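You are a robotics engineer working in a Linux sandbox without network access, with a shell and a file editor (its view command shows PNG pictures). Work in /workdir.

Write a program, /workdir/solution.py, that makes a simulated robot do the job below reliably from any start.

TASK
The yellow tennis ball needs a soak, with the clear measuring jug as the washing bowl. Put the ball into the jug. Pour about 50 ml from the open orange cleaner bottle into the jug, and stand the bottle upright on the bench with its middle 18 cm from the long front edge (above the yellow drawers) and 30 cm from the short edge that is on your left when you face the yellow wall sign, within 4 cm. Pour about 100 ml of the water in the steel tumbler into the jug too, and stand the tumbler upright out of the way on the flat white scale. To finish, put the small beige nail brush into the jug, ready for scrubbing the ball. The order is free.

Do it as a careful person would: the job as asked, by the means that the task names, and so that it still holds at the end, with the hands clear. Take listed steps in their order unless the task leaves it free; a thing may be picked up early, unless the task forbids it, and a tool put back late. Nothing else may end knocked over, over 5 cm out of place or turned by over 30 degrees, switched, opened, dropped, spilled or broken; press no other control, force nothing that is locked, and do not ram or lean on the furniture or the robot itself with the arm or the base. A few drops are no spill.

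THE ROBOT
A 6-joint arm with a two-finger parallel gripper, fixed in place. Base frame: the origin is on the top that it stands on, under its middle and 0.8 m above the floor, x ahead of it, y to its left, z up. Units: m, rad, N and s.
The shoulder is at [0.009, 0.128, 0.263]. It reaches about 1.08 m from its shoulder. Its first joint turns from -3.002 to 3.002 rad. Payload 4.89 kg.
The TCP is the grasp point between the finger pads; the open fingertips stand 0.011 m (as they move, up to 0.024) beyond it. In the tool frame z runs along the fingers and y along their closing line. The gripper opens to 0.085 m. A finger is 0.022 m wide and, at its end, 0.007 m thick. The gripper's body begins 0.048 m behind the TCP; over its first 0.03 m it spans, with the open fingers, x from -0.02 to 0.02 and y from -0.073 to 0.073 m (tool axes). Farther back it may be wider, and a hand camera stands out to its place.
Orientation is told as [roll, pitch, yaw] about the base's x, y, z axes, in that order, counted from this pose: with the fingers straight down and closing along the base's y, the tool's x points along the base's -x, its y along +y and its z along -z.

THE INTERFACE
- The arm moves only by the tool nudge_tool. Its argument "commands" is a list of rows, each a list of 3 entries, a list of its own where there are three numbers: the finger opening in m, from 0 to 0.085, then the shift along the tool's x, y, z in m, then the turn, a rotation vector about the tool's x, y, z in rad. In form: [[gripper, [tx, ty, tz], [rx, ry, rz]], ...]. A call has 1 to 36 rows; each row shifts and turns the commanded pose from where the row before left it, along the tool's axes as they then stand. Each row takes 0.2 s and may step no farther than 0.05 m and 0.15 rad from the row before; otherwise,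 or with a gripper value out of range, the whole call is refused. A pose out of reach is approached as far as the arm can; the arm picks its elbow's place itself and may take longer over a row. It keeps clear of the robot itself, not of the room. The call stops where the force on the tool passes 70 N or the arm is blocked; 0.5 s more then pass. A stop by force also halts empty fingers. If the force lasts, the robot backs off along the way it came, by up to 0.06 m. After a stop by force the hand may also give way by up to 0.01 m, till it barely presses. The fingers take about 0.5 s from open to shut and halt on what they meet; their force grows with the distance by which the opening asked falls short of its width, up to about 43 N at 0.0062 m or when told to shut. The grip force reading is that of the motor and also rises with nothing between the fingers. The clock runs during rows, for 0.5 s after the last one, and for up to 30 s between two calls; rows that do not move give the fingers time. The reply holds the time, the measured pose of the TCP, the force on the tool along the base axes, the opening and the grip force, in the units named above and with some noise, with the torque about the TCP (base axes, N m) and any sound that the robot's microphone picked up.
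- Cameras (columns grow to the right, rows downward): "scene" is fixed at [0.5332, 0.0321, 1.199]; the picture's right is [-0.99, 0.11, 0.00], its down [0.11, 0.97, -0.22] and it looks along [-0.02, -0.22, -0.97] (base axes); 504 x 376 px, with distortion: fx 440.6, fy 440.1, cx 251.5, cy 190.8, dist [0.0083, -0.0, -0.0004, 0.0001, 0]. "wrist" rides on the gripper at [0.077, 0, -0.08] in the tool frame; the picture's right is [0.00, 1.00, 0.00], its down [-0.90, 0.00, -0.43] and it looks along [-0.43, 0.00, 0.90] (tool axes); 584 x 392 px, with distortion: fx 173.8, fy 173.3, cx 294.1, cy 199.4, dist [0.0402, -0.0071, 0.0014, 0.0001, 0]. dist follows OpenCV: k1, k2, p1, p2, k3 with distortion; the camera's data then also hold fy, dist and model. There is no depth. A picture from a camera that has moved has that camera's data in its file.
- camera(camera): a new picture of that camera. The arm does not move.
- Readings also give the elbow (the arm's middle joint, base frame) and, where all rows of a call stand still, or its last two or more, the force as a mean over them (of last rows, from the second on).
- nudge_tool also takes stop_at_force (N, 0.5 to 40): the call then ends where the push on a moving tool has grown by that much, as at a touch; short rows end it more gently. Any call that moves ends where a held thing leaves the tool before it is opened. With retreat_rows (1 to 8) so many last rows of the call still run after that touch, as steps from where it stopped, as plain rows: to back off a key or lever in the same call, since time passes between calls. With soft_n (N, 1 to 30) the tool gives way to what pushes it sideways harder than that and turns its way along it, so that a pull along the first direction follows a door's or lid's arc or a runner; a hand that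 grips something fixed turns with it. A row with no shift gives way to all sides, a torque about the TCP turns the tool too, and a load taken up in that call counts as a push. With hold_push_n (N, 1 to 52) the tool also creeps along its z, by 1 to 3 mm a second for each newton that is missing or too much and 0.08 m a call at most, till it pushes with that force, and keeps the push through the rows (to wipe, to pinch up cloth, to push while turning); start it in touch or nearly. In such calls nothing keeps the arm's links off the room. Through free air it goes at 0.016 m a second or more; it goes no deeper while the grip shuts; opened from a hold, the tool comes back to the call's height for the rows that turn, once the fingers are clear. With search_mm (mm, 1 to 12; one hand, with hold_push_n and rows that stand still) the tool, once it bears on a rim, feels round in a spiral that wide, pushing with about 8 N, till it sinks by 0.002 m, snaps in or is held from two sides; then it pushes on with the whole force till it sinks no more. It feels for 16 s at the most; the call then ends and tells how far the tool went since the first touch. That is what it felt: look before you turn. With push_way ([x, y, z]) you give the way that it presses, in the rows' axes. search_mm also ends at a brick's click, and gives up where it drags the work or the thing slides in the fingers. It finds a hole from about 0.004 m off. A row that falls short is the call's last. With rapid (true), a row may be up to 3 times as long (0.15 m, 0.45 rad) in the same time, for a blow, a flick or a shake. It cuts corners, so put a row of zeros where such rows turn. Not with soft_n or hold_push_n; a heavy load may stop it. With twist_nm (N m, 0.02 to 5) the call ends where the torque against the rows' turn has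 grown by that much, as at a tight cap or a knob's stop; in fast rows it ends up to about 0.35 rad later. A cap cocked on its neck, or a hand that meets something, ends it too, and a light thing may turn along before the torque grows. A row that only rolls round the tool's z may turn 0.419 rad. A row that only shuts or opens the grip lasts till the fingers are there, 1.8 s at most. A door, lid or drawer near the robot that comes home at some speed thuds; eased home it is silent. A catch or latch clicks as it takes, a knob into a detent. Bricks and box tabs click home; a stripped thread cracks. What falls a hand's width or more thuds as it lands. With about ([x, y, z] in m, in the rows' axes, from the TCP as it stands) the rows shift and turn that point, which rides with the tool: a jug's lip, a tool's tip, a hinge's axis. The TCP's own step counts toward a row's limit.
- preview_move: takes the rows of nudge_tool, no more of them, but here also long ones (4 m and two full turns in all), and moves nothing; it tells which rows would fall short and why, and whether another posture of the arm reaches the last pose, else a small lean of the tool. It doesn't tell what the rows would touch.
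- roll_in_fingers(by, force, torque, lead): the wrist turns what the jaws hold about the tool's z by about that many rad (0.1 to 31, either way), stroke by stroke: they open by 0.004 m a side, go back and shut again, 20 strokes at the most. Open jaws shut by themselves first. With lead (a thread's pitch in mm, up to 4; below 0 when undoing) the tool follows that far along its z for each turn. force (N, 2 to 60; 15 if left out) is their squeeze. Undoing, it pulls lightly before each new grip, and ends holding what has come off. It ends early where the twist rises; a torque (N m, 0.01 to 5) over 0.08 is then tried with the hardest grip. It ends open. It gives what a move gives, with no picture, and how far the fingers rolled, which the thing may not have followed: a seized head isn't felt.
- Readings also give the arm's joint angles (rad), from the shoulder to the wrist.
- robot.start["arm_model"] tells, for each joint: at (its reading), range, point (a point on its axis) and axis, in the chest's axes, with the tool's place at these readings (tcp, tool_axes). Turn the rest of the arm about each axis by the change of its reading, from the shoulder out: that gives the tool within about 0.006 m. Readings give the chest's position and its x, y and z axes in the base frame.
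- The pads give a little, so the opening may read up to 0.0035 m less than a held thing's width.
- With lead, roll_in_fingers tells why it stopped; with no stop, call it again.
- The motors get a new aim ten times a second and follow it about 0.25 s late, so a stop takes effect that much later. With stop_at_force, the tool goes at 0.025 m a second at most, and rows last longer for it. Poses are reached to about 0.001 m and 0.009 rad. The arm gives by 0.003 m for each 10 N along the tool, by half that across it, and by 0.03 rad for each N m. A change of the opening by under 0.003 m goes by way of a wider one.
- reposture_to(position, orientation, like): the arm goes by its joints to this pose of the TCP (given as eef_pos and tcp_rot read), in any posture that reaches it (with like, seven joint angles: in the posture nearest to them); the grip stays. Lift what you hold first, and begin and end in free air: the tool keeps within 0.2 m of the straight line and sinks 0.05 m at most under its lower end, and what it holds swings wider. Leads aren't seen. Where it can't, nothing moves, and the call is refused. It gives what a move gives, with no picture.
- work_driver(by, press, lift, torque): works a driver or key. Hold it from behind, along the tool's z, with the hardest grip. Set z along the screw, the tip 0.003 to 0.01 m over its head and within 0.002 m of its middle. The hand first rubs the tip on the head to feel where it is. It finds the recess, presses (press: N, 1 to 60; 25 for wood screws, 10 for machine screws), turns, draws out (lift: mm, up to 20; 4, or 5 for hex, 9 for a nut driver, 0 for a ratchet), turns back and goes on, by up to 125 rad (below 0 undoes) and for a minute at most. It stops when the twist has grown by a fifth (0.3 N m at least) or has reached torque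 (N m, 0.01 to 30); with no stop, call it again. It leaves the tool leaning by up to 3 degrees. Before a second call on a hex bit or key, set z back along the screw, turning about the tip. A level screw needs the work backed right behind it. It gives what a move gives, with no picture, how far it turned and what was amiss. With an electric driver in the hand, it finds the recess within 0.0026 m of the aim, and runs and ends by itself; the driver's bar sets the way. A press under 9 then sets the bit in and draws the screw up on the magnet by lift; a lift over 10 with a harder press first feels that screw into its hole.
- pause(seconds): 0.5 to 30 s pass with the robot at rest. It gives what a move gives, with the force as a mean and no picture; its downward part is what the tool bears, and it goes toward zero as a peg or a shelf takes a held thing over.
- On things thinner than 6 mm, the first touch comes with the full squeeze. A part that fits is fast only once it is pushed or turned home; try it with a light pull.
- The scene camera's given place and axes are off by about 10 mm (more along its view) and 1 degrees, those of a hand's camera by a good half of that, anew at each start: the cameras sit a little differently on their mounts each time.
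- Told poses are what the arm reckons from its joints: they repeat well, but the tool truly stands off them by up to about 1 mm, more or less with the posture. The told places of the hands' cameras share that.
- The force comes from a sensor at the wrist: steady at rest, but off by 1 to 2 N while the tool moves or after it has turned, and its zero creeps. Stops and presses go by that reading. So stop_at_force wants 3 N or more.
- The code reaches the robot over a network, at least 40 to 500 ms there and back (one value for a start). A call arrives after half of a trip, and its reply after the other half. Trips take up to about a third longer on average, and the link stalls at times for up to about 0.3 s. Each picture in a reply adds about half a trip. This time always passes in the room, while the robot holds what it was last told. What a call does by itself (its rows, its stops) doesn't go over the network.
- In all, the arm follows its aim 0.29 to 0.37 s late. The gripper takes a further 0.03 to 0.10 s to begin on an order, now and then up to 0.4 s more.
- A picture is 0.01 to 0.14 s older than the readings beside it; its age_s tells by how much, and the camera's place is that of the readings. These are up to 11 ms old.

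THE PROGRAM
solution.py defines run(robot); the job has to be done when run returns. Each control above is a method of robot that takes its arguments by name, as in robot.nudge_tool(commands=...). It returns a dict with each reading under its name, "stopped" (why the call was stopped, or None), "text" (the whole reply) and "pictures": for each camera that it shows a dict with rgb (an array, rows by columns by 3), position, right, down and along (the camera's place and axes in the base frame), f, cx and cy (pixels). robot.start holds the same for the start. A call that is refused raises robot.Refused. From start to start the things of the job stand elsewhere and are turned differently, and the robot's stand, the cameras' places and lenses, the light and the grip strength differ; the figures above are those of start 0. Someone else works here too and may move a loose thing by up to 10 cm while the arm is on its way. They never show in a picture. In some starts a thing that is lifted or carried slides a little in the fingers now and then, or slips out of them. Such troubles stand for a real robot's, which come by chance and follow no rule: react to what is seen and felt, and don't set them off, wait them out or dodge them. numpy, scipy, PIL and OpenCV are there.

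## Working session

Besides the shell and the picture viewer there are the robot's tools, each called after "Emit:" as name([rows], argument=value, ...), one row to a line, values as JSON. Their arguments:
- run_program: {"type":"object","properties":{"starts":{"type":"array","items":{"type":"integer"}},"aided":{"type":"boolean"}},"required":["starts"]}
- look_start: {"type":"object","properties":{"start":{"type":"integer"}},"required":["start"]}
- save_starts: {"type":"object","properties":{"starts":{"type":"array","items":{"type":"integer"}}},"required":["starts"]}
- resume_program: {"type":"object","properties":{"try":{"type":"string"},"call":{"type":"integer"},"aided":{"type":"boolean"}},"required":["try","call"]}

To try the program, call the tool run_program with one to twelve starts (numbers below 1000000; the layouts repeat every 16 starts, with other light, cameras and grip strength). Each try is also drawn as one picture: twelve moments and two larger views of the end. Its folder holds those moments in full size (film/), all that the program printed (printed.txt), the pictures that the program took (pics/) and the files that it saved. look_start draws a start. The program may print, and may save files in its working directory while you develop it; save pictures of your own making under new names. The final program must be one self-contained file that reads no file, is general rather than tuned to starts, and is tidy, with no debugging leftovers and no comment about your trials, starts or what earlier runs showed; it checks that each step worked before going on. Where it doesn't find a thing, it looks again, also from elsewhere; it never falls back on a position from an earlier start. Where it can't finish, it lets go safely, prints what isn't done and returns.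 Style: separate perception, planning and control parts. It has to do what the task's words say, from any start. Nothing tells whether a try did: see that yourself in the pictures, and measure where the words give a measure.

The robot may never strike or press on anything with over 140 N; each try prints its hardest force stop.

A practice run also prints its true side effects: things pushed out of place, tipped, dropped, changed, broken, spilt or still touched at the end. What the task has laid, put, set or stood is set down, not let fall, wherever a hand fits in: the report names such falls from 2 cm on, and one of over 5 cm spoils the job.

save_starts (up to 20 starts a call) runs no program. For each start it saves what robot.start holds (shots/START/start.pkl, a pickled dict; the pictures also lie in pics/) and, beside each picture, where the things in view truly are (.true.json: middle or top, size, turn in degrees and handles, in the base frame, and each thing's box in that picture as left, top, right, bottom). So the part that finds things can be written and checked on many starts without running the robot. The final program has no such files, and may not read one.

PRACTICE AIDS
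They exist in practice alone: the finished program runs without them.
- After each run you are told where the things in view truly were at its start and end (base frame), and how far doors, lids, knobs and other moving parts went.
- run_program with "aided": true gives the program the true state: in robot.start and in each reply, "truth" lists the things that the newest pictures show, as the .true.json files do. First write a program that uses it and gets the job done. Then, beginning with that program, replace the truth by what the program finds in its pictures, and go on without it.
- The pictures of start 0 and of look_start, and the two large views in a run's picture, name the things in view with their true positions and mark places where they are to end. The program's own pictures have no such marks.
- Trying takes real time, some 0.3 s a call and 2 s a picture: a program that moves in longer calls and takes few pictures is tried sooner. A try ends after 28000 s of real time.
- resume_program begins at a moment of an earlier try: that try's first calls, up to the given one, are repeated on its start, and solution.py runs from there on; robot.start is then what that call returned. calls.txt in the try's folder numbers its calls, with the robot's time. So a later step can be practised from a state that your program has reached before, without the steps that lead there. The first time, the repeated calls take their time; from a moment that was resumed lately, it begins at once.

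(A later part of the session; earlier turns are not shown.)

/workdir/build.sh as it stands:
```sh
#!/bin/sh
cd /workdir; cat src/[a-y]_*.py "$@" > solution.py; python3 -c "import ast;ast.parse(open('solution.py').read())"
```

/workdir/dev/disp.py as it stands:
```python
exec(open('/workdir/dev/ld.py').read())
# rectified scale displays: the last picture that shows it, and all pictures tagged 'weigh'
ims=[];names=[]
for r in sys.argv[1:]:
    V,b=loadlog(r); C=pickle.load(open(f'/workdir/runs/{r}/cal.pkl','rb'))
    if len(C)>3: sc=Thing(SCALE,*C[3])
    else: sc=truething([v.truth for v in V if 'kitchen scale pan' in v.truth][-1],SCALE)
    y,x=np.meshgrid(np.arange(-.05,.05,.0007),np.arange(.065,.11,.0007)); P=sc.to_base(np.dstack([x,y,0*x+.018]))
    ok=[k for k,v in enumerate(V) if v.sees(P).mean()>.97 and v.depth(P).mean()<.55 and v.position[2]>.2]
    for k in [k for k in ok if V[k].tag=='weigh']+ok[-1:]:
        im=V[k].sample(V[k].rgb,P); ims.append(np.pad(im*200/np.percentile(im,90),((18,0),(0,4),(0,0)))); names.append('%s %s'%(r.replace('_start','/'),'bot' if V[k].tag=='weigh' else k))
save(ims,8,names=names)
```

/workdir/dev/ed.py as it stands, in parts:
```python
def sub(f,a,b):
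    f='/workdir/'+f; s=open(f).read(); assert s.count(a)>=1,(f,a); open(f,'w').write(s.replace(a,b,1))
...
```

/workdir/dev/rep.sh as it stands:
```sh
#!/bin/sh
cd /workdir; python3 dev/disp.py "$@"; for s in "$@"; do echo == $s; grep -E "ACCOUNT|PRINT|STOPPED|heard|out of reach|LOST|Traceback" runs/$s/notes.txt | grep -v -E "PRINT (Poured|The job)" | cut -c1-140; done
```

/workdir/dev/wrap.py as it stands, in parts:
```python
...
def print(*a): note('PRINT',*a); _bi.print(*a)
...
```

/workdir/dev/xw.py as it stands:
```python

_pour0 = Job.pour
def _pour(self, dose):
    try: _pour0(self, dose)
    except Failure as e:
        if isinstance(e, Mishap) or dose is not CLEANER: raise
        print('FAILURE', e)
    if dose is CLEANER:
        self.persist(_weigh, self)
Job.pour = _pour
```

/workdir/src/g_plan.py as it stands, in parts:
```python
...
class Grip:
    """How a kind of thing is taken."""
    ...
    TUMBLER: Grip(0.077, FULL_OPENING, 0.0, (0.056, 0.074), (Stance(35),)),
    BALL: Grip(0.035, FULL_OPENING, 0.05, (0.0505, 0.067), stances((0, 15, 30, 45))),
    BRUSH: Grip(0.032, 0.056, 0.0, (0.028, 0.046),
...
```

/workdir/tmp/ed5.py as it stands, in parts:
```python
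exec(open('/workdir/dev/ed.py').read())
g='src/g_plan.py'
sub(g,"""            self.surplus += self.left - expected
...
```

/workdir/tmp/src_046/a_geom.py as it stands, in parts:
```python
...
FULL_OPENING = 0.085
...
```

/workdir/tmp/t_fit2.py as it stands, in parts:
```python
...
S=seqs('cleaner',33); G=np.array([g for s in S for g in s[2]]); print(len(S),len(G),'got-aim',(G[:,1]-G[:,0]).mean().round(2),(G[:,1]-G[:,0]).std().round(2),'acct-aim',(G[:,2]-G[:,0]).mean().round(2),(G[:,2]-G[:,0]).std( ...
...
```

Emit:
run_program(starts=[118,116,17])

```text
start 118: the program ran to its end; ended at 335 s after 156 calls; force stops 0; side effects: none; picture: runs/047_start118/film.png
truly, at the start (base frame, m): tennis ball middle [0.599, 0.073, 0.033], turned -124.0 degrees; measuring jug middle [0.77, -0.035, 0.073], turned 90.0 degrees; cleaner bottle middle [0.588, -0.053, 0.124], turned -149.0 degrees; cleaning bench top top [0.58, -0.24, 0.0], turned 90.0 degrees; steel tumbler middle [0.458, -0.071, 0.053], turned 80.0 degrees; kitchen scale pan top [0.4, -0.518, 0.018], turned -180.0 degrees; nail brush middle [0.433, 0.113, 0.017], turned -153.0 degrees; short five kilo dumbbell middle [0.52, -0.26, 0.073], turned -180.0 degrees
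truly, at the end (base frame, m): tennis ball middle [0.609, 0.064, 0.033], turned -124.0 degrees; measuring jug middle [0.77, -0.035, 0.073], turned 90.0 degrees; cleaner bottle middle [0.588, -0.053, 0.124], turned -149.0 degrees; cleaning bench top top [0.58, -0.24, 0.0], turned 90.0 degrees; steel tumbler middle [0.458, -0.071, 0.053], turned 80.0 degrees; kitchen scale pan top [0.4, -0.518, 0.018], turned -180.0 degrees; nail brush middle [0.433, 0.113, 0.017], turned -153.0 degrees; middle bench drawer middle [0.59, -0.03, -0.14], slid to 0.0 (shut 0.0, open 0.36); short five kilo dumbbell middle [0.52, -0.26, 0.073], turned -180.0 degrees
truly, parts that move: kitchen scale tare button slides from 0 (shut) to 2 (open) mm: -0 at the start, -0 to -0 on the way, -0 at the end; dial turns from 0 (shut) to 355 (open) degrees: 0 at the start, 0 to 0 on the way, 0 at the end; bench wipes pack lid turns from 0 (shut) to 150 (open) degrees: -0 at the start, -0 to -0 on the way, -0 at the end; spray bottle trigger turns from 0 (shut) to 20 (open) degrees: -0 at the start, -0 to -0 on the way, -0 at the end; middle bench drawer slides from 0 (shut) to 360 (open) mm: 0 at the start, 0 to 0 on the way, 0 at the end; left bench drawer slides from 0 (shut) to 360 (open) mm: 0 at the start, 0 to 0 on the way, 0 at the end
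0.05 1 52.5/12 z54:52.5/8 z86:52.5/8 w52.5/8 z55:52.5/9 z36:52.5/8
0.05 1 51.5/12 z55:50.7/10 z85:50.7/11 w50.7/10 z55:50.7/11 z35:50.7/10
0.046 1 49.1/13 z54:49.1/13 z85:49.1/14 w49.1/14 z56:49.1/13 z35:49.1/13
0.046 1 49.1/14 z55:49.1/14 z86:49.1/14 w49.1/14 z54:49.1/14 z36:49.1/14
0.042 1 48.4/15 z55:46.8/20 z85:46.8/21 w46.8/21 z54:46.8/21 z35:46.8/21
0.042 1 46.8/21 z55:46.8/21 z84:46.8/21 w46.8/21 z55:46.8/21 z36:46.8/20
0.05 4 51.5/10 z56:52.5/8 z84:52.5/9 w52.5/9 z55:52.5/8 z36:52.5/10
0.046 4 49.7/12 z55:49.7/13 z85:49.7/13 w49.7/13 z55:49.7/13 z36:49.7/14
0.0 1 44.5/34 z55:44.5/34 z85:44.5/34 w44.5/35 z55:44.5/35 z36:44.5/35

start 116: the program ran to its end; ended at 341 s after 156 calls; force stops 0; side effects: none; picture: runs/047_start116/film.png
truly, at the start (base frame, m): tennis ball middle [0.591, 0.075, 0.033], turned 47.0 degrees; measuring jug middle [0.77, -0.035, 0.073], turned 90.0 degrees; cleaner bottle middle [0.593, -0.068, 0.124], turned 17.0 degrees; cleaning bench top top [0.58, -0.24, 0.0], turned 90.0 degrees; steel tumbler middle [0.476, -0.078, 0.053], turned 102.0 degrees; kitchen scale pan top [0.4, -0.518, 0.018], turned -180.0 degrees; nail brush middle [0.269, 0.066, 0.017], turned -52.0 degrees
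truly, at the end (base frame, m): tennis ball middle [0.59, 0.073, 0.033], turned 47.0 degrees; measuring jug middle [0.77, -0.035, 0.073], turned 90.0 degrees; cleaner bottle middle [0.593, -0.068, 0.124], turned 17.0 degrees; cleaning bench top top [0.58, -0.24, 0.0], turned 90.0 degrees; steel tumbler middle [0.476, -0.078, 0.053], turned 102.0 degrees; kitchen scale pan top [0.4, -0.518, 0.018], turned -180.0 degrees; nail brush middle [0.269, 0.066, 0.017], turned -52.0 degrees; short five kilo dumbbell middle [0.52, -0.26, 0.073], turned -180.0 degrees; drawn wet wipe middle [0.743, -0.226, 0.013], its own corners [[0.76, -0.233, 0.0], [0.734, -0.197, 0.001], [0.758, -0.276, 0.002], [0.797, -0.239, 0.0]], 19% lying open
truly, parts that move: kitchen scale tare button slides from 0 (shut) to 2 (open) mm: -0 at the start, -0 to -0 on the way, -0 at the end; bench wipes pack lid turns from 0 (shut) to 150 (open) degrees: -0 at the start, -0 to -0 on the way, -0 at the end; spray bottle trigger turns from 0 (shut) to 20 (open) degrees: -0 at the start, -0 to -0 on the way, -0 at the end
0.05 1 52.8/7 z56:52.8/8 z85:52.8/8 w52.8/7 z55:52.8/8 z36:52.8/8
0.05 1 50.7/10 z55:50.7/11 z85:50.7/10 w50.7/10 z55:50.7/10 z36:50.7/11
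0.046 1 49.1/13 z55:49.1/13 z86:49.1/13 w49.1/14 z55:49.1/13 z36:49.1/13
0.046 1 48.9/14 z55:48.9/14 z85:48.9/14 w48.9/14 z55:48.9/14 z35:48.9/14
0.042 1 46.8/21 z55:46.8/21 z85:46.8/20 w46.8/21 z54:46.8/21 z36:46.8/21
0.042 1 46.3/22 z55:46.3/22 z86:46.3/22 w46.3/21 z55:46.3/21 z36:46.3/21
0.05 4 52.5/8 z56:52.0/8 z85:52.0/9 w52.0/9 z56:52.0/8 z35:52.0/8
0.046 4 49.7/12! z56:48.9/14 z85:48.9/14 w48.9/14 z55:48.9/14 z35:48.9/14
0.0 1 43.7/42 z55:43.7/42 z85:43.7/42 w43.7/42 z55:43.7/42 z36:43.7/42

start 17: the program ran to its end; ended at 296 s after 156 calls; force stops 0; side effects: none; picture: runs/047_start17/film.png
truly, at the start (base frame, m): tennis ball middle [0.411, 0.503, 0.033], turned 145.0 degrees; measuring jug middle [0.569, 0.519, 0.073], turned 135.0 degrees; cleaner bottle middle [0.467, 0.375, 0.124], turned 102.0 degrees; cleaning bench top top [0.58, 0.24, 0.0], turned 135.0 degrees; steel tumbler middle [0.226, 0.237, 0.053], turned -175.0 degrees; kitchen scale pan top [0.649, -0.083, 0.018], turned -135.0 degrees; nail brush middle [0.313, 0.445, 0.017], turned 79.0 degrees; short five kilo dumbbell middle [0.552, 0.184, 0.073], turned -135.0 degrees; spray bottle trigger middle [0.851, 0.167, 0.225], turned to -0.0 degrees (shut 0.0, open 20.0)
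truly, at the end (base frame, m): tennis ball middle [0.422, 0.499, 0.033], turned 142.0 degrees; measuring jug middle [0.569, 0.519, 0.073], turned 135.0 degrees; cleaner bottle middle [0.467, 0.375, 0.124], turned 102.0 degrees; cleaning bench top top [0.58, 0.24, 0.0], turned 135.0 degrees; steel tumbler middle [0.226, 0.237, 0.053], turned -175.0 degrees; kitchen scale pan top [0.649, -0.083, 0.018], turned -135.0 degrees; nail brush middle [0.313, 0.445, 0.017], turned 79.0 degrees; middle bench drawer middle [0.439, 0.396, -0.14], slid to 0.0 (shut 0.0, open 0.36); short five kilo dumbbell middle [0.552, 0.184, 0.073], turned -135.0 degrees; drawn wet wipe middle [0.685, 0.365, 0.013], its own corners [[0.702, 0.372, 0.0], [0.658, 0.379, 0.001], [0.731, 0.341, 0.002], [0.733, 0.394, 0.0]], 19% lying open
truly, parts that move: spray bottle trigger turns from 0 (shut) to 20 (open) degrees: -0 at the start, -0 to -0 on the way, -0 at the end; kitchen scale tare button slides from 0 (shut) to 2 (open) mm: -0 at the start, -0 to -0 on the way, -0 at the end; bench wipes pack lid turns from 0 (shut) to 150 (open) degrees: -0 at the start, -0 to -0 on the way, -0 at the end; dial turns from 0 (shut) to 355 (open) degrees: 0 at the start, 0 to 0 on the way, 0 at the end; middle bench drawer slides from 0 (shut) to 360 (open) mm: 0 at the start, 0 to 0 on the way, 0 at the end; left bench drawer slides from 0 (shut) to 360 (open) mm: 0 at the start, 0 to 0 on the way, 0 at the end
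0.05 1 52.3/8 z55:52.3/8 z85:52.3/8 w52.3/8 z55:52.3/8 z35:52.3/8
0.05 1 52.1/8 z54:52.1/8 z86:52.1/8 w52.1/9 z54:52.1/9 z36:52.1/8
0.046 1 49.7/13 z55:49.7/12 z85:49.7/13 w49.7/13 z55:49.7/12 z35:49.7/12
0.046 1 49.7/12 z54:49.7/13 z85:49.7/12 w49.7/12 z55:49.7/12 z35:49.7/12
0.042 1 46.8/23 z54:46.8/20 z85:46.8/20 w46.8/20 z55:46.8/20 z36:46.8/20
0.042 1 46.8/20 z56:46.8/20 z85:46.8/20 w46.8/21 z55:46.8/20 z36:46.8/20
0.05 4 52.8/12 z55:52.8/7 z85:52.8/8 w52.8/7 z54:52.8/8 z37:52.3/9
0.046 4 49.2/14 z55:49.2/13 z86:49.2/14 w49.2/13 z54:49.2/13 z36:49.2/13
0.0 1 44.9/34 z56:43.9/36 z84:43.9/36 w43.9/36 z56:43.9/36 z35:43.9/36
```

```bash
cd /workdir && ./build.sh
```

```text
(no output)
```

```bash
cd /workdir && python3 - <<'E'
exec(open('/workdir/dev/ed.py').read())
sub('src/g_plan.py',"Grip(0.035, FULL_OPENING, 0.05, (0.0505, 0.067),","Grip(0.035, FULL_OPENING, 0.042, (0.044, 0.067),")
E
awk 'length>100' src/*.py; ./build.sh dev/weigh.py dev/xw.py dev/wrap.py
```

```text
(no output)
```

Emit:
run_program(starts=[124,127,128,129,130,131,132,133,136,137])

```text
start 124: the program ran to its end; ended at 645 s after 340 calls; force stops 0; side effects: none; picture: runs/048_start124/film.png
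truly, at the start (base frame, m): tennis ball middle [0.581, 0.077, 0.033], turned 50.0 degrees; measuring jug middle [0.77, -0.035, 0.073], turned 90.0 degrees; cleaner bottle middle [0.6, -0.08, 0.124], turned 90.0 degrees; cleaning bench top top [0.58, -0.24, 0.0], turned 90.0 degrees; steel tumbler middle [0.406, -0.015, 0.053], turned -149.0 degrees; kitchen scale pan top [0.4, -0.518, 0.018], turned -180.0 degrees; nail brush middle [0.513, -0.047, 0.017], turned -77.0 degrees; spray bottle trigger middle [0.72, -0.483, 0.225], turned to -0.0 degrees (shut 0.0, open 20.0); short five kilo dumbbell middle [0.52, -0.26, 0.073], turned -180.0 degrees; short two and a half kilo dumbbell middle [0.28, -0.26, 0.059], turned -180.0 degrees; kitchen scale tare button middle [0.345, -0.414, 0.019], slid to -0.0 (shut 0.0, open 0.002)
truly, at the end (base frame, m): tennis ball middle [0.77, -0.05, 0.037], turned 50.0 degrees; measuring jug middle [0.77, -0.035, 0.073], turned 90.0 degrees; cleaner bottle middle [0.975, -0.041, 0.124], turned -125.0 degrees; cleaning bench top top [0.58, -0.24, 0.0], turned 90.0 degrees; steel tumbler middle [0.4, -0.515, 0.071], turned 11.0 degrees; kitchen scale pan top [0.4, -0.518, 0.018], turned -180.0 degrees; nail brush middle [0.77, -0.052, 0.087], turned -81.0 degrees; kitchen scale tare button middle [0.345, -0.414, 0.019], slid to -0.0 (shut 0.0, open 0.002); kitchen scale middle [0.4, -0.5, 0.009], turned -180.0 degrees; short two and a half kilo dumbbell middle [0.28, -0.26, 0.059], turned -180.0 degrees; short five kilo dumbbell middle [0.52, -0.26, 0.073], turned -180.0 degrees; dial middle [0.08, -0.53, 0.048], turned to 0.0 degrees (shut 0.0, open 355.0)
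truly, parts that move: spray bottle trigger turns from 0 (shut) to 20 (open) degrees: -0 at the start, -0 to -0 on the way, -0 at the end; kitchen scale tare button slides from 0 (shut) to 2 (open) mm: -0 at the start, -0 to -0 on the way, -0 at the end; dial turns from 0 (shut) to 355 (open) degrees: 0 at the start, 0 to 0 on the way, 0 at the end; bench wipes pack lid turns from 0 (shut) to 150 (open) degrees: -0 at the start, -0 to -0 on the way, -0 at the end
Poured about 54 ml of cleaner, as gauged.
Poured about 95 ml of water, as gauged.
Trying again, since the brush slipped out of the fingers.
The job is done.

start 127: the program ran to its end; ended at 613 s after 325 calls; force stops 0; side effects: none; picture: runs/048_start127/film.png
truly, at the start (base frame, m): tennis ball middle [0.523, 0.054, 0.033], turned -21.0 degrees; measuring jug middle [0.72, -0.035, 0.073], turned 90.0 degrees; cleaner bottle middle [0.559, -0.079, 0.124], turned -125.0 degrees; cleaning bench top top [0.53, -0.24, 0.0], turned 90.0 degrees; steel tumbler middle [0.437, -0.066, 0.053], turned 178.0 degrees; kitchen scale pan top [0.35, -0.518, 0.018], turned -180.0 degrees; nail brush middle [0.243, -0.023, 0.017], turned -114.0 degrees
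truly, at the end (base frame, m): tennis ball middle [0.715, -0.066, 0.037], turned -20.0 degrees; measuring jug middle [0.72, -0.035, 0.073], turned 90.0 degrees; cleaner bottle middle [0.926, -0.041, 0.124], turned 65.0 degrees; cleaning bench top top [0.53, -0.24, 0.0], turned 90.0 degrees; steel tumbler middle [0.351, -0.516, 0.071], turned 178.0 degrees; kitchen scale pan top [0.35, -0.518, 0.018], turned -180.0 degrees; nail brush middle [0.723, -0.049, 0.084], turned -110.0 degrees; spray bottle trigger middle [0.67, -0.483, 0.225], turned to -0.0 degrees (shut 0.0, open 20.0); kitchen scale tare button middle [0.295, -0.414, 0.019], slid to -0.0 (shut 0.0, open 0.002); short five kilo dumbbell middle [0.47, -0.26, 0.073], turned -180.0 degrees; kitchen scale middle [0.35, -0.5, 0.009], turned -180.0 degrees; short two and a half kilo dumbbell middle [0.23, -0.26, 0.059], turned -180.0 degrees; surface spray bottle middle [0.67, -0.52, 0.135], turned -90.0 degrees
truly, parts that move: kitchen scale tare button slides from 0 (shut) to 2 (open) mm: -0 at the start, -0 to -0 on the way, -0 at the end; spray bottle trigger turns from 0 (shut) to 20 (open) degrees: -0 at the start, -0 to -0 on the way, -0 at the end; dial turns from 0 (shut) to 355 (open) degrees: 0 at the start, 0 to 0 on the way, 0 at the end; right bench drawer slides from 0 (shut) to 360 (open) mm: 0 at the start, 0 to 0 on the way, 0 at the end; bench wipes pack lid turns from 0 (shut) to 150 (open) degrees: -0 at the start, -0 to -0 on the way, -0 at the end
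Poured about 46 ml of cleaner, as gauged.
Poured about 96 ml of water, as gauged.
The job is done.

start 128: the program ran to its end; ended at 700 s after 375 calls; force stops 0; side effects: none; picture: runs/048_start128/film.png
truly, at the start (base frame, m): tennis ball middle [0.648, 0.029, 0.033], turned 97.0 degrees; measuring jug middle [0.77, -0.035, 0.073], turned 90.0 degrees; cleaner bottle middle [0.6, -0.08, 0.124], turned 90.0 degrees; cleaning bench top top [0.58, -0.24, 0.0], turned 90.0 degrees; steel tumbler middle [0.375, 0.022, 0.053], turned -170.0 degrees; kitchen scale pan top [0.4, -0.518, 0.018], turned -180.0 degrees; nail brush middle [0.505, -0.083, 0.017], turned 105.0 degrees; short five kilo dumbbell middle [0.52, -0.26, 0.073], turned -180.0 degrees; spray bottle trigger middle [0.72, -0.483, 0.225], turned to -0.0 degrees (shut 0.0, open 20.0)
truly, at the end (base frame, m): tennis ball middle [0.774, -0.05, 0.037], turned 91.0 degrees; measuring jug middle [0.77, -0.035, 0.073], turned 90.0 degrees; cleaner bottle middle [0.98, -0.045, 0.124], turned -125.0 degrees; cleaning bench top top [0.58, -0.24, 0.0], turned 90.0 degrees; steel tumbler middle [0.402, -0.515, 0.071], turned -29.0 degrees; kitchen scale pan top [0.4, -0.518, 0.018], turned -180.0 degrees; nail brush middle [0.783, -0.047, 0.086], turned 102.0 degrees; kitchen scale tare button middle [0.345, -0.414, 0.019], slid to -0.0 (shut 0.0, open 0.002); kitchen scale middle [0.4, -0.5, 0.009], turned -180.0 degrees; short two and a half kilo dumbbell middle [0.28, -0.26, 0.059], turned -180.0 degrees; dial middle [0.08, -0.53, 0.048], turned to 0.0 degrees (shut 0.0, open 355.0); short five kilo dumbbell middle [0.52, -0.26, 0.073], turned -180.0 degrees;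 kitchen timer middle [0.08, -0.53, 0.017], turned -180.0 degrees
truly, parts that move: spray bottle trigger turns from 0 (shut) to 20 (open) degrees: -0 at the start, -0 to -0 on the way, -0 at the end; kitchen scale tare button slides from 0 (shut) to 2 (open) mm: -0 at the start, -0 to -0 on the way, -0 at the end; dial turns from 0 (shut) to 355 (open) degrees: 0 at the start, 0 to 0 on the way, 0 at the end; bench wipes pack lid turns from 0 (shut) to 150 (open) degrees: -0 at the start, -0 to -0 on the way, -0 at the end; middle bench drawer slides from 0 (shut) to 360 (open) mm: 0 at the start, 0 to 0 on the way, 0 at the end; left bench drawer slides from 0 (shut) to 360 (open) mm: 0 at the start, 0 to 0 on the way, 0 at the end
Poured about 46 ml of cleaner, as gauged.
Poured about 96 ml of water, as gauged.
The job is done.

start 129: the program ran to its end; ended at 780 s after 354 calls; force stops 0; side effects: none; picture: runs/048_start129/film.png
truly, at the start (base frame, m): tennis ball middle [0.411, 0.503, 0.033], turned 145.0 degrees; measuring jug middle [0.569, 0.519, 0.073], turned 135.0 degrees; cleaner bottle middle [0.467, 0.375, 0.124], turned 102.0 degrees; cleaning bench top top [0.58, 0.24, 0.0], turned 135.0 degrees; steel tumbler middle [0.226, 0.237, 0.053], turned -175.0 degrees; kitchen scale pan top [0.649, -0.083, 0.018], turned -135.0 degrees; nail brush middle [0.313, 0.445, 0.017], turned 79.0 degrees; spray bottle trigger middle [0.851, 0.167, 0.225], turned to -0.0 degrees (shut 0.0, open 20.0); short five kilo dumbbell middle [0.552, 0.184, 0.073], turned -135.0 degrees; kitchen scale tare button middle [0.537, -0.049, 0.019], slid to -0.0 (shut 0.0, open 0.002); short two and a half kilo dumbbell middle [0.382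, 0.014, 0.059], turned -135.0 degrees; kitchen scale middle [0.636, -0.071, 0.009], turned -135.0 degrees; surface spray bottle middle [0.877, 0.141, 0.135], turned -45.0 degrees
truly, at the end (base frame, m): tennis ball middle [0.58, 0.51, 0.037], turned 145.0 degrees; measuring jug middle [0.569, 0.519, 0.073], turned 135.0 degrees; cleaner bottle middle [0.718, 0.66, 0.124], turned -71.0 degrees; cleaning bench top top [0.58, 0.24, 0.0], turned 135.0 degrees; steel tumbler middle [0.648, -0.081, 0.071], turned -46.0 degrees; kitchen scale pan top [0.649, -0.083, 0.018], turned -135.0 degrees; nail brush middle [0.579, 0.505, 0.087], turned 80.0 degrees; kitchen scale tare button middle [0.537, -0.049, 0.019], slid to -0.0 (shut 0.0, open 0.002); kitchen scale middle [0.636, -0.071, 0.009], turned -135.0 degrees; short two and a half kilo dumbbell middle [0.382, 0.014, 0.059], turned -135.0 degrees; spray bottle trigger middle [0.851, 0.167, 0.225], turned to -0.0 degrees (shut 0.0, open 20.0); dial middle [0.431, -0.318, 0.048], turned to 0.0 degrees (shut 0.0, open 355.0); short five kilo dumbbell middle [0.552, 0.184, 0.073], turned -135.0 degrees
truly, parts that move: spray bottle trigger turns from 0 (shut) to 20 (open) degrees: -0 at the start, -0 to -0 on the way, -0 at the end; kitchen scale tare button slides from 0 (shut) to 2 (open) mm: -0 at the start, -0 to -0 on the way, -0 at the end; dial turns from 0 (shut) to 355 (open) degrees: 0 at the start, 0 to 0 on the way, 0 at the end; bench wipes pack lid turns from 0 (shut) to 150 (open) degrees: -0 at the start, -0 to -0 on the way, -0 at the end; middle bench drawer slides from 0 (shut) to 360 (open) mm: 0 at the start, 0 to 0 on the way, 0 at the end; left bench drawer slides from 0 (shut) to 360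 (open) mm: 0 at the start, 0 to 0 on the way, 0 at the end; right bench drawer slides from 0 (shut) to 360 (open) mm: 0 at the start, 0 to 0 on the way, 0 at the end
Poured about 47 ml of cleaner, as gauged.
Poured about 99 ml of water, as gauged.
The job is done.

start 130: the program ran to its end; ended at 651 s after 346 calls; force stops 0; side effects: none; picture: runs/048_start130/film.png
truly, at the start (base frame, m): tennis ball middle [0.576, 0.041, 0.033], turned -76.0 degrees; measuring jug middle [0.72, -0.035, 0.073], turned 90.0 degrees; cleaner bottle middle [0.544, -0.066, 0.124], turned 35.0 degrees; cleaning bench top top [0.53, -0.24, 0.0], turned 90.0 degrees; steel tumbler middle [0.371, 0.016, 0.053], turned -174.0 degrees; kitchen scale pan top [0.35, -0.518, 0.018], turned -180.0 degrees; nail brush middle [0.422, -0.098, 0.017], turned 20.0 degrees; short five kilo dumbbell middle [0.47, -0.26, 0.073], turned -180.0 degrees; short two and a half kilo dumbbell middle [0.23, -0.26, 0.059], turned -180.0 degrees; spray bottle trigger middle [0.67, -0.483, 0.225], turned to -0.0 degrees (shut 0.0, open 20.0); kitchen scale tare button middle [0.295, -0.414, 0.019], slid to -0.0 (shut 0.0, open 0.002); kitchen scale middle [0.35, -0.5, 0.009], turned -180.0 degrees
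truly, at the end (base frame, m): tennis ball middle [0.705, -0.056, 0.037], turned -74.0 degrees; measuring jug middle [0.72, -0.035, 0.073], turned 90.0 degrees; cleaner bottle middle [0.929, -0.043, 0.124], turned -121.0 degrees; cleaning bench top top [0.53, -0.24, 0.0], turned 90.0 degrees; steel tumbler middle [0.351, -0.515, 0.071], turned -34.0 degrees; kitchen scale pan top [0.35, -0.518, 0.018], turned -180.0 degrees; nail brush middle [0.73, -0.046, 0.087], turned 9.0 degrees; spray bottle trigger middle [0.67, -0.483, 0.225], turned to -0.0 degrees (shut 0.0, open 20.0); kitchen scale tare button middle [0.295, -0.414, 0.019], slid to -0.0 (shut 0.0, open 0.002); short five kilo dumbbell middle [0.47, -0.26, 0.073], turned -180.0 degrees; kitchen scale middle [0.35, -0.5, 0.009], turned -180.0 degrees; short two and a half kilo dumbbell middle [0.23, -0.26, 0.059], turned -180.0 degrees; surface spray bottle middle [0.67, -0.52, 0.135], turned -90.0 degrees
truly, parts that move: spray bottle trigger turns from 0 (shut) to 20 (open) degrees: -0 at the start, -0 to -0 on the way, -0 at the end; kitchen scale tare button slides from 0 (shut) to 2 (open) mm: -0 at the start, -0 to -0 on the way, -0 at the end; middle bench drawer slides from 0 (shut) to 360 (open) mm: 0 at the start, 0 to 0 on the way, 0 at the end; dial turns from 0 (shut) to 355 (open) degrees: 0 at the start, 0 to 0 on the way, 0 at the end; right bench drawer slides from 0 (shut) to 360 (open) mm: 0 at the start, 0 to 0 on the way, 0 at the end
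Trying again, since the bottle does not show where it was.
Poured about 54 ml of cleaner, as gauged.
Poured about 96 ml of water, as gauged.
The job is done.

start 131: the program ran to its end; ended at 872 s after 357 calls; force stops 0; side effects: none; picture: runs/048_start131/film.png
truly, at the start (base frame, m): tennis ball middle [0.524, 0.03, 0.033], turned -57.0 degrees; measuring jug middle [0.768, -0.033, 0.073], turned -94.0 degrees; cleaner bottle middle [0.611, -0.071, 0.124], turned 12.0 degrees; cleaning bench top top [0.58, -0.24, 0.0], turned 90.0 degrees; steel tumbler middle [0.282, 0.054, 0.053], turned 116.0 degrees; kitchen scale pan top [0.4, -0.518, 0.018], turned -180.0 degrees; nail brush middle [0.477, -0.103, 0.017], turned 6.0 degrees; spray bottle trigger middle [0.72, -0.483, 0.225], turned to -0.0 degrees (shut 0.0, open 20.0); short five kilo dumbbell middle [0.52, -0.26, 0.073], turned -180.0 degrees; short two and a half kilo dumbbell middle [0.28, -0.26, 0.059], turned -180.0 degrees
truly, at the end (base frame, m): tennis ball middle [0.774, -0.034, 0.037], turned -56.0 degrees; measuring jug middle [0.768, -0.033, 0.073], turned -94.0 degrees; cleaner bottle middle [0.978, -0.044, 0.124], turned 50.0 degrees; cleaning bench top top [0.58, -0.24, 0.0], turned 90.0 degrees; steel tumbler middle [0.402, -0.514, 0.071], turned -164.0 degrees; kitchen scale pan top [0.4, -0.518, 0.018], turned -180.0 degrees; nail brush middle [0.768, -0.012, 0.081], turned 16.0 degrees; kitchen scale tare button middle [0.345, -0.414, 0.019], slid to -0.0 (shut 0.0, open 0.002); kitchen scale middle [0.4, -0.5, 0.009], turned -180.0 degrees; short two and a half kilo dumbbell middle [0.28, -0.26, 0.059], turned -180.0 degrees; dial middle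 [0.08, -0.53, 0.048], turned to 0.0 degrees (shut 0.0, open 355.0); short five kilo dumbbell middle [0.52, -0.26, 0.073], turned -180.0 degrees; kitchen timer middle [0.08, -0.53, 0.017], turned -180.0 degrees
truly, parts that move: spray bottle trigger turns from 0 (shut) to 20 (open) degrees: -0 at the start, -0 to -0 on the way, -0 at the end; kitchen scale tare button slides from 0 (shut) to 2 (open) mm: -0 at the start, -0 to -0 on the way, -0 at the end; dial turns from 0 (shut) to 355 (open) degrees: 0 at the start, 0 to 0 on the way, 0 at the end; bench wipes pack lid turns from 0 (shut) to 150 (open) degrees: -0 at the start, -0 to -0 on the way, -0 at the end
Poured about 55 ml of cleaner, as gauged.
Poured about 97 ml of water, as gauged.
The job is done.

start 132: the program ran to its end; ended at 819 s after 385 calls; force stops 0; side effects: none; picture: runs/048_start132/film.png
truly, at the start (base frame, m): tennis ball middle [0.591, 0.075, 0.033], turned 47.0 degrees; measuring jug middle [0.77, -0.035, 0.073], turned 90.0 degrees; cleaner bottle middle [0.593, -0.068, 0.124], turned 17.0 degrees; cleaning bench top top [0.58, -0.24, 0.0], turned 90.0 degrees; steel tumbler middle [0.476, -0.078, 0.053], turned 102.0 degrees; kitchen scale pan top [0.4, -0.518, 0.018], turned -180.0 degrees; nail brush middle [0.269, 0.066, 0.017], turned -52.0 degrees
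truly, at the end (base frame, m): tennis ball middle [0.758, -0.047, 0.037], turned 54.0 degrees; measuring jug middle [0.77, -0.035, 0.073], turned 90.0 degrees; cleaner bottle middle [0.977, -0.042, 0.124], turned -125.0 degrees; cleaning bench top top [0.58, -0.24, 0.0], turned 90.0 degrees; steel tumbler middle [0.401, -0.514, 0.071], turned 82.0 degrees; kitchen scale pan top [0.4, -0.518, 0.018], turned -180.0 degrees; nail brush middle [0.78, -0.042, 0.084], turned -62.0 degrees; kitchen scale tare button middle [0.345, -0.414, 0.019], slid to -0.0 (shut 0.0, open 0.002); kitchen scale middle [0.4, -0.5, 0.009], turned -180.0 degrees; short two and a half kilo dumbbell middle [0.28, -0.26, 0.059], turned -180.0 degrees; dial middle [0.08, -0.53, 0.048], turned to 0.0 degrees (shut 0.0, open 355.0); short five kilo dumbbell middle [0.52, -0.26, 0.073], turned -180.0 degrees; kitchen timer middle [0.08, -0.53, 0.017], turned -180.0 degrees
truly, parts that move: kitchen scale tare button slides from 0 (shut) to 2 (open) mm: -0 at the start, -0 to -0 on the way, -0 at the end; dial turns from 0 (shut) to 355 (open) degrees: 0 at the start, 0 to 0 on the way, 0 at the end; bench wipes pack lid turns from 0 (shut) to 150 (open) degrees: -0 at the start, -0 to -0 on the way, -0 at the end; spray bottle trigger turns from 0 (shut) to 20 (open) degrees: -0 at the start, -0 to -0 on the way, -0 at the end; right bench drawer slides from 0 (shut) to 360 (open) mm: 0 at the start, 0 to 0 on the way, 0 at the end; middle bench drawer slides from 0 (shut) to 360 (open) mm: 0 at the start, 0 to 0 on the way, 0 at the end
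Poured about 52 ml of cleaner, as gauged.
Trying again, since the water cannot be gauged.
Poured about 104 ml of water, as gauged.
The job is done.

start 133: the program ran to its end; ended at 640 s after 326 calls; force stops 0; side effects: none; picture: runs/048_start133/film.png
truly, at the start (base frame, m): tennis ball middle [0.812, 0.104, 0.033], turned -92.0 degrees; measuring jug middle [0.77, -0.035, 0.073], turned 90.0 degrees; cleaner bottle middle [0.583, -0.069, 0.124], turned 118.0 degrees; cleaning bench top top [0.58, -0.24, 0.0], turned 90.0 degrees; steel tumbler middle [0.429, 0.036, 0.053], turned 85.0 degrees; kitchen scale pan top [0.4, -0.518, 0.018], turned -180.0 degrees; nail brush middle [0.276, 0.051, 0.017], turned 47.0 degrees
truly, at the end (base frame, m): tennis ball middle [0.767, -0.053, 0.037], turned -93.0 degrees; measuring jug middle [0.77, -0.035, 0.073], turned 90.0 degrees; cleaner bottle middle [0.975, -0.042, 0.124], turned -118.0 degrees; cleaning bench top top [0.58, -0.24, 0.0], turned 90.0 degrees; steel tumbler middle [0.4, -0.515, 0.071], turned -115.0 degrees; kitchen scale pan top [0.4, -0.518, 0.018], turned -180.0 degrees; nail brush middle [0.779, -0.059, 0.085], turned 52.0 degrees; spray bottle trigger middle [0.72, -0.483, 0.225], turned to -0.0 degrees (shut 0.0, open 20.0); kitchen scale tare button middle [0.345, -0.414, 0.019], slid to -0.0 (shut 0.0, open 0.002); short five kilo dumbbell middle [0.52, -0.26, 0.073], turned -180.0 degrees; kitchen scale middle [0.4, -0.5, 0.009], turned -180.0 degrees; short two and a half kilo dumbbell middle [0.28, -0.26, 0.059], turned -180.0 degrees; surface spray bottle middle [0.72, -0.52, 0.135], turned -90.0 degrees
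truly, parts that move: kitchen scale tare button slides from 0 (shut) to 2 (open) mm: -0 at the start, -0 to -0 on the way, -0 at the end; bench wipes pack lid turns from 0 (shut) to 150 (open) degrees: -0 at the start, -0 to -0 on the way, -0 at the end; dial turns from 0 (shut) to 355 (open) degrees: 0 at the start, 0 to 0 on the way, 0 at the end; spray bottle trigger turns from 0 (shut) to 20 (open) degrees: -0 at the start, -0 to -0 on the way, -0 at the end; left bench drawer slides from 0 (shut) to 360 (open) mm: 0 at the start, 0 to 0 on the way, 0 at the end; middle bench drawer slides from 0 (shut) to 360 (open) mm: 0 at the start, 0 to 0 on the way, 0 at the end; right bench drawer slides from 0 (shut) to 360 (open) mm: 0 at the start, 0 to 0 on the way, 0 at the end
Poured about 47 ml of cleaner, as gauged.
Poured about 96 ml of water, as gauged.
The job is done.

start 136: the program ran to its end; ended at 747 s after 326 calls; force stops 0; side effects: none; picture: runs/048_start136/film.png
truly, at the start (base frame, m): tennis ball middle [0.544, 0.101, 0.033], turned -47.0 degrees; measuring jug middle [0.72, -0.035, 0.073], turned 90.0 degrees; cleaner bottle middle [0.546, -0.091, 0.124], turned 106.0 degrees; cleaning bench top top [0.53, -0.24, 0.0], turned 90.0 degrees; steel tumbler middle [0.442, -0.05, 0.053], turned 162.0 degrees; kitchen scale pan top [0.35, -0.518, 0.018], turned -180.0 degrees; nail brush middle [0.256, 0.049, 0.017], turned -88.0 degrees
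truly, at the end (base frame, m): tennis ball middle [0.718, -0.066, 0.037], turned -42.0 degrees; measuring jug middle [0.72, -0.035, 0.073], turned 90.0 degrees; cleaner bottle middle [0.932, -0.043, 0.124], turned 64.0 degrees; cleaning bench top top [0.53, -0.24, 0.0], turned 90.0 degrees; steel tumbler middle [0.351, -0.515, 0.071], turned 172.0 degrees; kitchen scale pan top [0.35, -0.518, 0.018], turned -180.0 degrees; nail brush middle [0.72, -0.043, 0.086], turned -93.0 degrees; spray bottle trigger middle [0.67, -0.483, 0.225], turned to -0.0 degrees (shut 0.0, open 20.0); kitchen scale tare button middle [0.295, -0.414, 0.019], slid to -0.0 (shut 0.0, open 0.002); short five kilo dumbbell middle [0.47, -0.26, 0.073], turned -180.0 degrees; kitchen scale middle [0.35, -0.5, 0.009], turned -180.0 degrees; short two and a half kilo dumbbell middle [0.23, -0.26, 0.059], turned -180.0 degrees; surface spray bottle middle [0.67, -0.52, 0.135], turned -90.0 degrees
truly, parts that move: kitchen scale tare button slides from 0 (shut) to 2 (open) mm: -0 at the start, -0 to -0 on the way, -0 at the end; spray bottle trigger turns from 0 (shut) to 20 (open) degrees: -0 at the start, -0 to -0 on the way, -0 at the end; dial turns from 0 (shut) to 355 (open) degrees: 0 at the start, 0 to 0 on the way, 0 at the end; bench wipes pack lid turns from 0 (shut) to 150 (open) degrees: -0 at the start, -0 to -0 on the way, -0 at the end; right bench drawer slides from 0 (shut) to 360 (open) mm: 0 at the start, 0 to 0 on the way, 0 at the end; middle bench drawer slides from 0 (shut) to 360 (open) mm: 0 at the start, 0 to 0 on the way, 0 at the end
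Poured about 49 ml of cleaner, as gauged.
Poured about 96 ml of water, as gauged.
The job is done.

start 137: the program ran to its end; ended at 738 s after 387 calls; force stops 0; side effects: none; picture: runs/048_start137/film.png
truly, at the start (base frame, m): tennis ball middle [0.528, 0.101, 0.033], turned 157.0 degrees; measuring jug middle [0.77, -0.035, 0.073], turned 90.0 degrees; cleaner bottle middle [0.6, -0.08, 0.124], turned 90.0 degrees; cleaning bench top top [0.58, -0.24, 0.0], turned 90.0 degrees; steel tumbler middle [0.279, 0.051, 0.053], turned 126.0 degrees; kitchen scale pan top [0.4, -0.518, 0.018], turned -180.0 degrees; nail brush middle [0.506, -0.028, 0.017], turned -143.0 degrees; short two and a half kilo dumbbell middle [0.28, -0.26, 0.059], turned -180.0 degrees; kitchen scale tare button middle [0.345, -0.414, 0.019], slid to -0.0 (shut 0.0, open 0.002)
truly, at the end (base frame, m): tennis ball middle [0.768, -0.049, 0.037], turned 157.0 degrees; measuring jug middle [0.77, -0.035, 0.073], turned 90.0 degrees; cleaner bottle middle [0.973, -0.042, 0.124], turned -122.0 degrees; cleaning bench top top [0.58, -0.24, 0.0], turned 90.0 degrees; steel tumbler middle [0.401, -0.513, 0.071], turned -125.0 degrees; kitchen scale pan top [0.4, -0.518, 0.018], turned -180.0 degrees; nail brush middle [0.77, -0.049, 0.087], turned -160.0 degrees; spray bottle trigger middle [0.72, -0.483, 0.225], turned to -0.0 degrees (shut 0.0, open 20.0); kitchen scale tare button middle [0.345, -0.414, 0.019], slid to -0.0 (shut 0.0, open 0.002); short five kilo dumbbell middle [0.52, -0.26, 0.073], turned -180.0 degrees; kitchen scale middle [0.4, -0.5, 0.009], turned -180.0 degrees; short two and a half kilo dumbbell middle [0.28, -0.26, 0.059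], turned -180.0 degrees; surface spray bottle middle [0.72, -0.52, 0.135], turned -90.0 degrees
truly, parts that move: kitchen scale tare button slides from 0 (shut) to 2 (open) mm: -0 at the start, -0 to -0 on the way, -0 at the end; bench wipes pack lid turns from 0 (shut) to 150 (open) degrees: -0 at the start, -0 to -0 on the way, -0 at the end; dial turns from 0 (shut) to 355 (open) degrees: 0 at the start, 0 to 0 on the way, 0 at the end; spray bottle trigger turns from 0 (shut) to 20 (open) degrees: -0 at the start, -0 to -0 on the way, -0 at the end; middle bench drawer slides from 0 (shut) to 360 (open) mm: 0 at the start, 0 to 0 on the way, 0 at the end; left bench drawer slides from 0 (shut) to 360 (open) mm: 0 at the start, 0 to 0 on the way, 0 at the end; right bench drawer slides from 0 (shut) to 360 (open) mm: 0 at the start, 0 to 0 on the way, 0 at the end
Poured about 50 ml of cleaner, as gauged.
Poured about 94 ml of water, as gauged.
Trying again, since the brush slipped out of the fingers.
Trying again, since the brush slipped out of the fingers.
The job is done.
```

```bash
cd /workdir && ./build.sh; R=$(ls runs | tail -1 | cut -c1-3); dev/rep.sh $(ls runs | grep "^${R}_") | grep -v "ACCOUNT water" | sed -E 's/ACCOUNT cleaner \[.*\]//' | cut -c1-125; grep -h width runs/${R}_*/notes.txt | awk '$5>0.04 && $5<0.052 {printf "%s/%s ",$5,$6}'
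```

```text
== 048_start124
108.5 c58 #27  full 385 left 385
157.5 c86 #40  tilt 93.97 left 356 surplus -21 poured 29.4
206.5 c114 #53  tilt 93.81 left 345 surplus -15.3 poured 40.1
255.2 c142 #66  tilt 93.79 left 331 surplus -24.9 poured 54
564.5 c292 #120 STOPPED stopped in row 16: the held thing left the tool; the commanded pose is [513.8 -46.2 201.5] [ 0.2  0.5
564.5 c292 #120 heard: thud
566.0 c293 #120 PRINT Trying again, since the brush slipped out of the fingers.
== 048_start127
102.7 c57 #27  full 384 left 384
151.6 c85 #40  tilt 93.89 left 363 surplus -7.6 poured 21
200.4 c113 #53  tilt 94.25 left 349 surplus -4.8 poured 35.6
249.4 c141 #66  tilt 94.16 left 338 surplus -5.94 poured 46.3
== 048_start128
105.6 c58 #27  full 386 left 386
154.7 c86 #40  tilt 94.10 left 362 surplus -7.89 poured 23.6
203.3 c114 #53  tilt 94.29 left 348 surplus -5.1 poured 38.3
252.3 c142 #66  tilt 93.76 left 340 surplus -8.33 poured 46.2
== 048_start129
122.8 c57 #27  full 388 left 388
180.7 c85 #40  tilt 94.35 left 355 surplus -20.2 poured 33
238.1 c113 #53  tilt 93.76 left 347 surplus -11.4 poured 40.9
295.7 c141 #66  tilt 93.54 left 342 surplus -10.2 poured 45.8
352.8 c169 #79  tilt 93.26 left 340 surplus -10.8 poured 47.4
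== 048_start130
 72.9 c33 #15 PRINT Trying again, since the bottle does not show where it was.
140.9 c79 #37  full 384 left 384
190.1 c107 #50  tilt 94.20 left 361 surplus -6.04 poured 23
239.2 c135 #63  tilt 94.48 left 345 surplus -5.16 poured 39.8
288.4 c163 #76  tilt 93.99 left 331 surplus -17.4 poured 53.9
== 048_start131
150.1 c60 #27  full 385 left 385
213.9 c88 #40  tilt 94.31 left 354 surplus -17.8 poured 30.7
278.0 c116 #53  tilt 93.82 left 347 surplus -9.38 poured 38.6
342.2 c144 #66  tilt 93.53 left 342 surplus -9.05 poured 43.3
406.3 c172 #79  tilt 93.73 left 330 surplus -20.8 poured 55
== 048_start132
123.2 c58 #27  full 385 left 385
177.4 c86 #40  tilt 93.74 left 368 surplus -3.57 poured 17.7
231.5 c114 #53  tilt 94.37 left 348 surplus -8.36 poured 37.6
285.5 c142 #66  tilt 93.84 left 342 surplus -4.45 poured 43.3
339.3 c170 #79  tilt 93.80 left 334 surplus -11.5 poured 51.8
577.3 c274 #117 PRINT Trying again, since the water cannot be gauged.
== 048_start133
108.9 c58 #27  full 382 left 382
159.4 c86 #40  tilt 93.80 left 360 surplus -11.7 poured 21.7
210.1 c114 #53  tilt 93.93 left 345 surplus -14.7 poured 36.8
260.4 c142 #66  tilt 93.89 left 335 surplus -15.6 poured 46.8
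== 048_start136
132.6 c58 #27  full 384 left 384
192.9 c86 #40  tilt 94.30 left 353 surplus -18.6 poured 30.6
252.9 c114 #53  tilt 93.87 left 344 surplus -12.7 poured 40.2
313.0 c142 #66  tilt 93.60 left 335 surplus -18.8 poured 49.2
== 048_start137
109.4 c58 #27  full 382 left 382
159.3 c86 #40  tilt 94.48 left 343 surplus -31.3 poured 38.7
208.9 c114 #53  tilt 93.27 left 336 surplus -29.7 poured 45.9
258.5 c142 #66  tilt 92.83 left 332 surplus -34.4 poured 49.9
325.0 c172 #76 out of reach, approached as far as the arm can: row 6 (row 6: the arm would meet the robot's body; short by 0.
326.6 c173 #76 out of reach, approached as far as the arm can: row 1 (row 1: the arm would meet the robot's body; short by 0.
599.9 c309 #127 STOPPED stopped in row 10: the held thing left the tool; the commanded pose is [505.3 -27.  125.2] [ 0.3  0. 
601.5 c310 #127 PRINT Trying again, since the brush slipped out of the fingers.
650.5 c339 #139 STOPPED stopped in row 12: the held thing left the tool; the commanded pose is [513.2 -24.1 150.4] [ 0.  -0.2
652.1 c340 #139 PRINT Trying again, since the brush slipped out of the fingers.
0.0483/16 0.0484/15.4 0.0479/15.5 0.0472/18.6 0.0488/14 0.048/16.8 0.0468/19.5 0.0472/19.6 0.0483/15.5 0.0482/14.8 
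```

View /workdir/tmp/a.png

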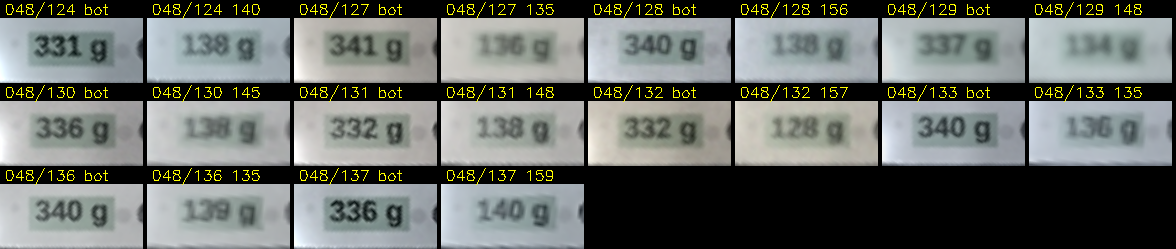

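```bash
cd /workdir && for r in 124 137; do echo == $r; grep -E "grasp brush|width|PRINT|STOPPED|heard|found brush" runs/048_start$r/notes.txt | tail -16 | cut -c1-150; done; grep -H -c "brush slipped" runs/0[2-4]*/printed.txt | grep -v ":0"; ls -d runs/0[234]* | wc -l; grep -H "slipped" runs/0[2-4]*/printed.txt | cut -d: -f2 | sort | uniq -c
```

```text
== 124
 43.0 c23 #11 found brush [512.8 -46. ] 103 0.608 11
 72.1 c33 #15 width 0.0616 32.3
265.6 c144 #66 PRINT Poured about 54 ml of cleaner, as gauged.
318.9 c172 #76 width 0.0616 32
394.1 c207 #88 width 0.0664 29.5
449.7 c237 #101 PRINT Poured about 95 ml of water, as gauged.
509.0 c266 #112 width 0.0483 16
537.5 c280 #116 grasp brush [103.4   0.    0. ] [ 0.  0. 32.]
557.2 c290 #120 width 0.036 31.4
564.5 c292 #120 STOPPED stopped in row 16: the held thing left the tool; the commanded pose is [513.8 -46.2 201.5] [ 0.2  0.5 -0.5]
564.5 c292 #120 heard: thud
566.0 c293 #120 PRINT Trying again, since the brush slipped out of the fingers.
589.6 c310 #128 found brush [514.5 -45. ] 103 0.741 5
589.6 c310 #128 grasp brush [102.8   0.    0. ] [ 0.  0. 32.]
607.5 c320 #132 width 0.0355 31.7
645.2 c340 #140 PRINT The job is done.
== 137
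404.1 c208 #88 width 0.0662 26.1
487.8 c254 #108 PRINT Poured about 94 ml of water, as gauged.
546.0 c283 #119 width 0.0482 14.8
575.9 c297 #123 grasp brush [215.9   0.    0. ] [ 0.  0. 32.]
594.3 c307 #127 width 0.036 27.7
599.9 c309 #127 STOPPED stopped in row 10: the held thing left the tool; the commanded pose is [505.3 -27.  125.2] [ 0.3  0.  -0.3]
601.5 c310 #127 PRINT Trying again, since the brush slipped out of the fingers.
626.8 c327 #135 found brush [513.2 -24.9] 20.9 0.74 5
626.8 c327 #135 grasp brush [200.9   0.    0. ] [ 0.  0. 32.]
644.5 c337 #139 width 0.036 27.5
650.5 c339 #139 STOPPED stopped in row 12: the held thing left the tool; the commanded pose is [513.2 -24.1 150.4] [ 0.  -0.2 -0.1]
652.1 c340 #139 PRINT Trying again, since the brush slipped out of the fingers.
677.0 c357 #147 found brush [509.5 -26.3] 19.8 0.734 5
677.0 c357 #147 grasp brush [199.8   0.    0. ] [ 0.  0. 32.]
695.0 c367 #151 width 0.036 27.3
737.4 c387 #159 PRINT The job is done.
runs/027_start12/printed.txt:1
runs/027_start13/printed.txt:2
runs/028_start15/printed.txt:1
runs/028_start9/printed.txt:2
runs/030_start35/printed.txt:1
runs/034_start101/printed.txt:1
runs/036_start11/printed.txt:1
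runs/037_start7/printed.txt:1
runs/037_start9/printed.txt:2
runs/038_start112/printed.txt:1
runs/048_start124/printed.txt:1
runs/048_start137/printed.txt:2
115
      1 Stance(lean=45, cant=12, short=0, skew=32, cost=0.0) FAIL the brush slipped out of the fingers
      1 Trying again, since the ball slipped out of the fingers.
      3 Trying again, since the bottle slipped out of the fingers.
     15 Trying again, since the brush slipped out of the fingers.
```

```bash
cd /workdir && cat > tmp/t_fit3.py <<'E'
exec(open('/workdir/tmp/t_fit2.py').read().split("def nll")[0])
def nll(p,k,n):
    f,s,c,sb,sp=p; sg=1.5; tot=0
    for r,V,T in S:
        x=np.array([V[0],0.]); P=np.diag([sg**2,sb**2])
        for t,v in zip(T,V[1:]):
            h=max(x[0]-(c-s*(t[k]-94.5))-x[1],1); d=15*(f*h/15)**n; g=n*d/h
            F=np.array([[1-g,g],[0,1]]); x=x-[d,0]; P=F@P@F.T+np.diag([(sp*(.5+d/30))**2,0])
            Sg=P[0,0]+sg**2; e=v-x[0]; tot+=.5*(e*e/Sg+np.log(Sg)); K=P[:,0]/Sg; x=x+K*e; P=P-np.outer(K,P[0])
    return tot
for k,nm in enumerate(('aim','got','acct')):
  for n in (1,1.5,2.5):
    r=optimize.minimize(nll,[.3/n,28,310-45*(n-1),10,2],args=(k,n),method='Nelder-Mead',options=dict(maxiter=4000)); print(nm,n,np.round(r.x,2).tolist(),round(r.fun,1))
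for s in S[19:]: print(s[0],np.round(s[1]),[g[0] for g in s[2]],[round(g[1]-g[0],1) for g in s[2]])
E
python3 tmp/t_fit3.py
```

```text
29 89 got-aim 0.1 0.21 acct-aim -0.2 0.18
aim 1 [0.3, 23.43, 307.41, 8.33, 3.9] 184.5
aim 1.5 [0.22, 26.83, 289.72, 8.81, 3.52] 181.1
aim 2.5 [0.14, 28.43, 252.3, 8.6, 3.29] 178.2
got 1 [0.3, 27.13, 310.61, 8.66, 3.12] 174.2
got 1.5 [0.21, 27.63, 290.49, 8.56, 2.78] 169.0
got 2.5 [0.13, 28.25, 249.62, 7.89, 2.61] 165.3
acct 1 [0.31, 27.18, 302.86, 9.69, 2.97] 174.3
acct 1.5 [0.22, 28.31, 284.56, 9.08, 2.69] 169.4
acct 2.5 [0.14, 28.72, 245.04, 8.41, 2.52] 165.9
048_start124 [385. 356. 346. 331.] [94.22, 93.98, 93.8] [0.1, 0.2, 0.4]
048_start127 [384. 363. 349. 338.] [94.22, 94.52, 94.34] [-0.0, -0.0, 0.0]
048_start128 [386. 361. 348. 340.] [94.16, 94.46, 94.16] [0.4, 0.1, -0.0]
048_start129 [389. 353. 347. 342. 340.] [94.16, 93.86, 93.8, 93.56] [0.6, 0.3, 0.2, 0.1]
048_start130 [384. 361. 345. 330.] [94.22, 94.58, 94.16] [0.4, 0.3, 0.2]
048_start131 [384. 353. 348. 342. 329.] [94.22, 94.04, 94.04, 93.8] [0.4, 0.0, -0.3, 0.1]
048_start132 [385. 366. 348. 344. 333.] [94.22, 94.64, 94.1, 93.98] [-0.2, -0.2, -0.2, -0.2]
048_start133 [381. 360. 345. 335.] [94.28, 94.46, 94.04] [-0.0, -0.2, 0.1]
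048_start136 [383. 351. 344. 334.] [94.28, 94.1, 93.92] [0.5, 0.1, -0.0]
048_start137 [381. 343. 337. 331.] [94.34, 93.44, 93.08] [0.5, 0.2, -0.1]
```

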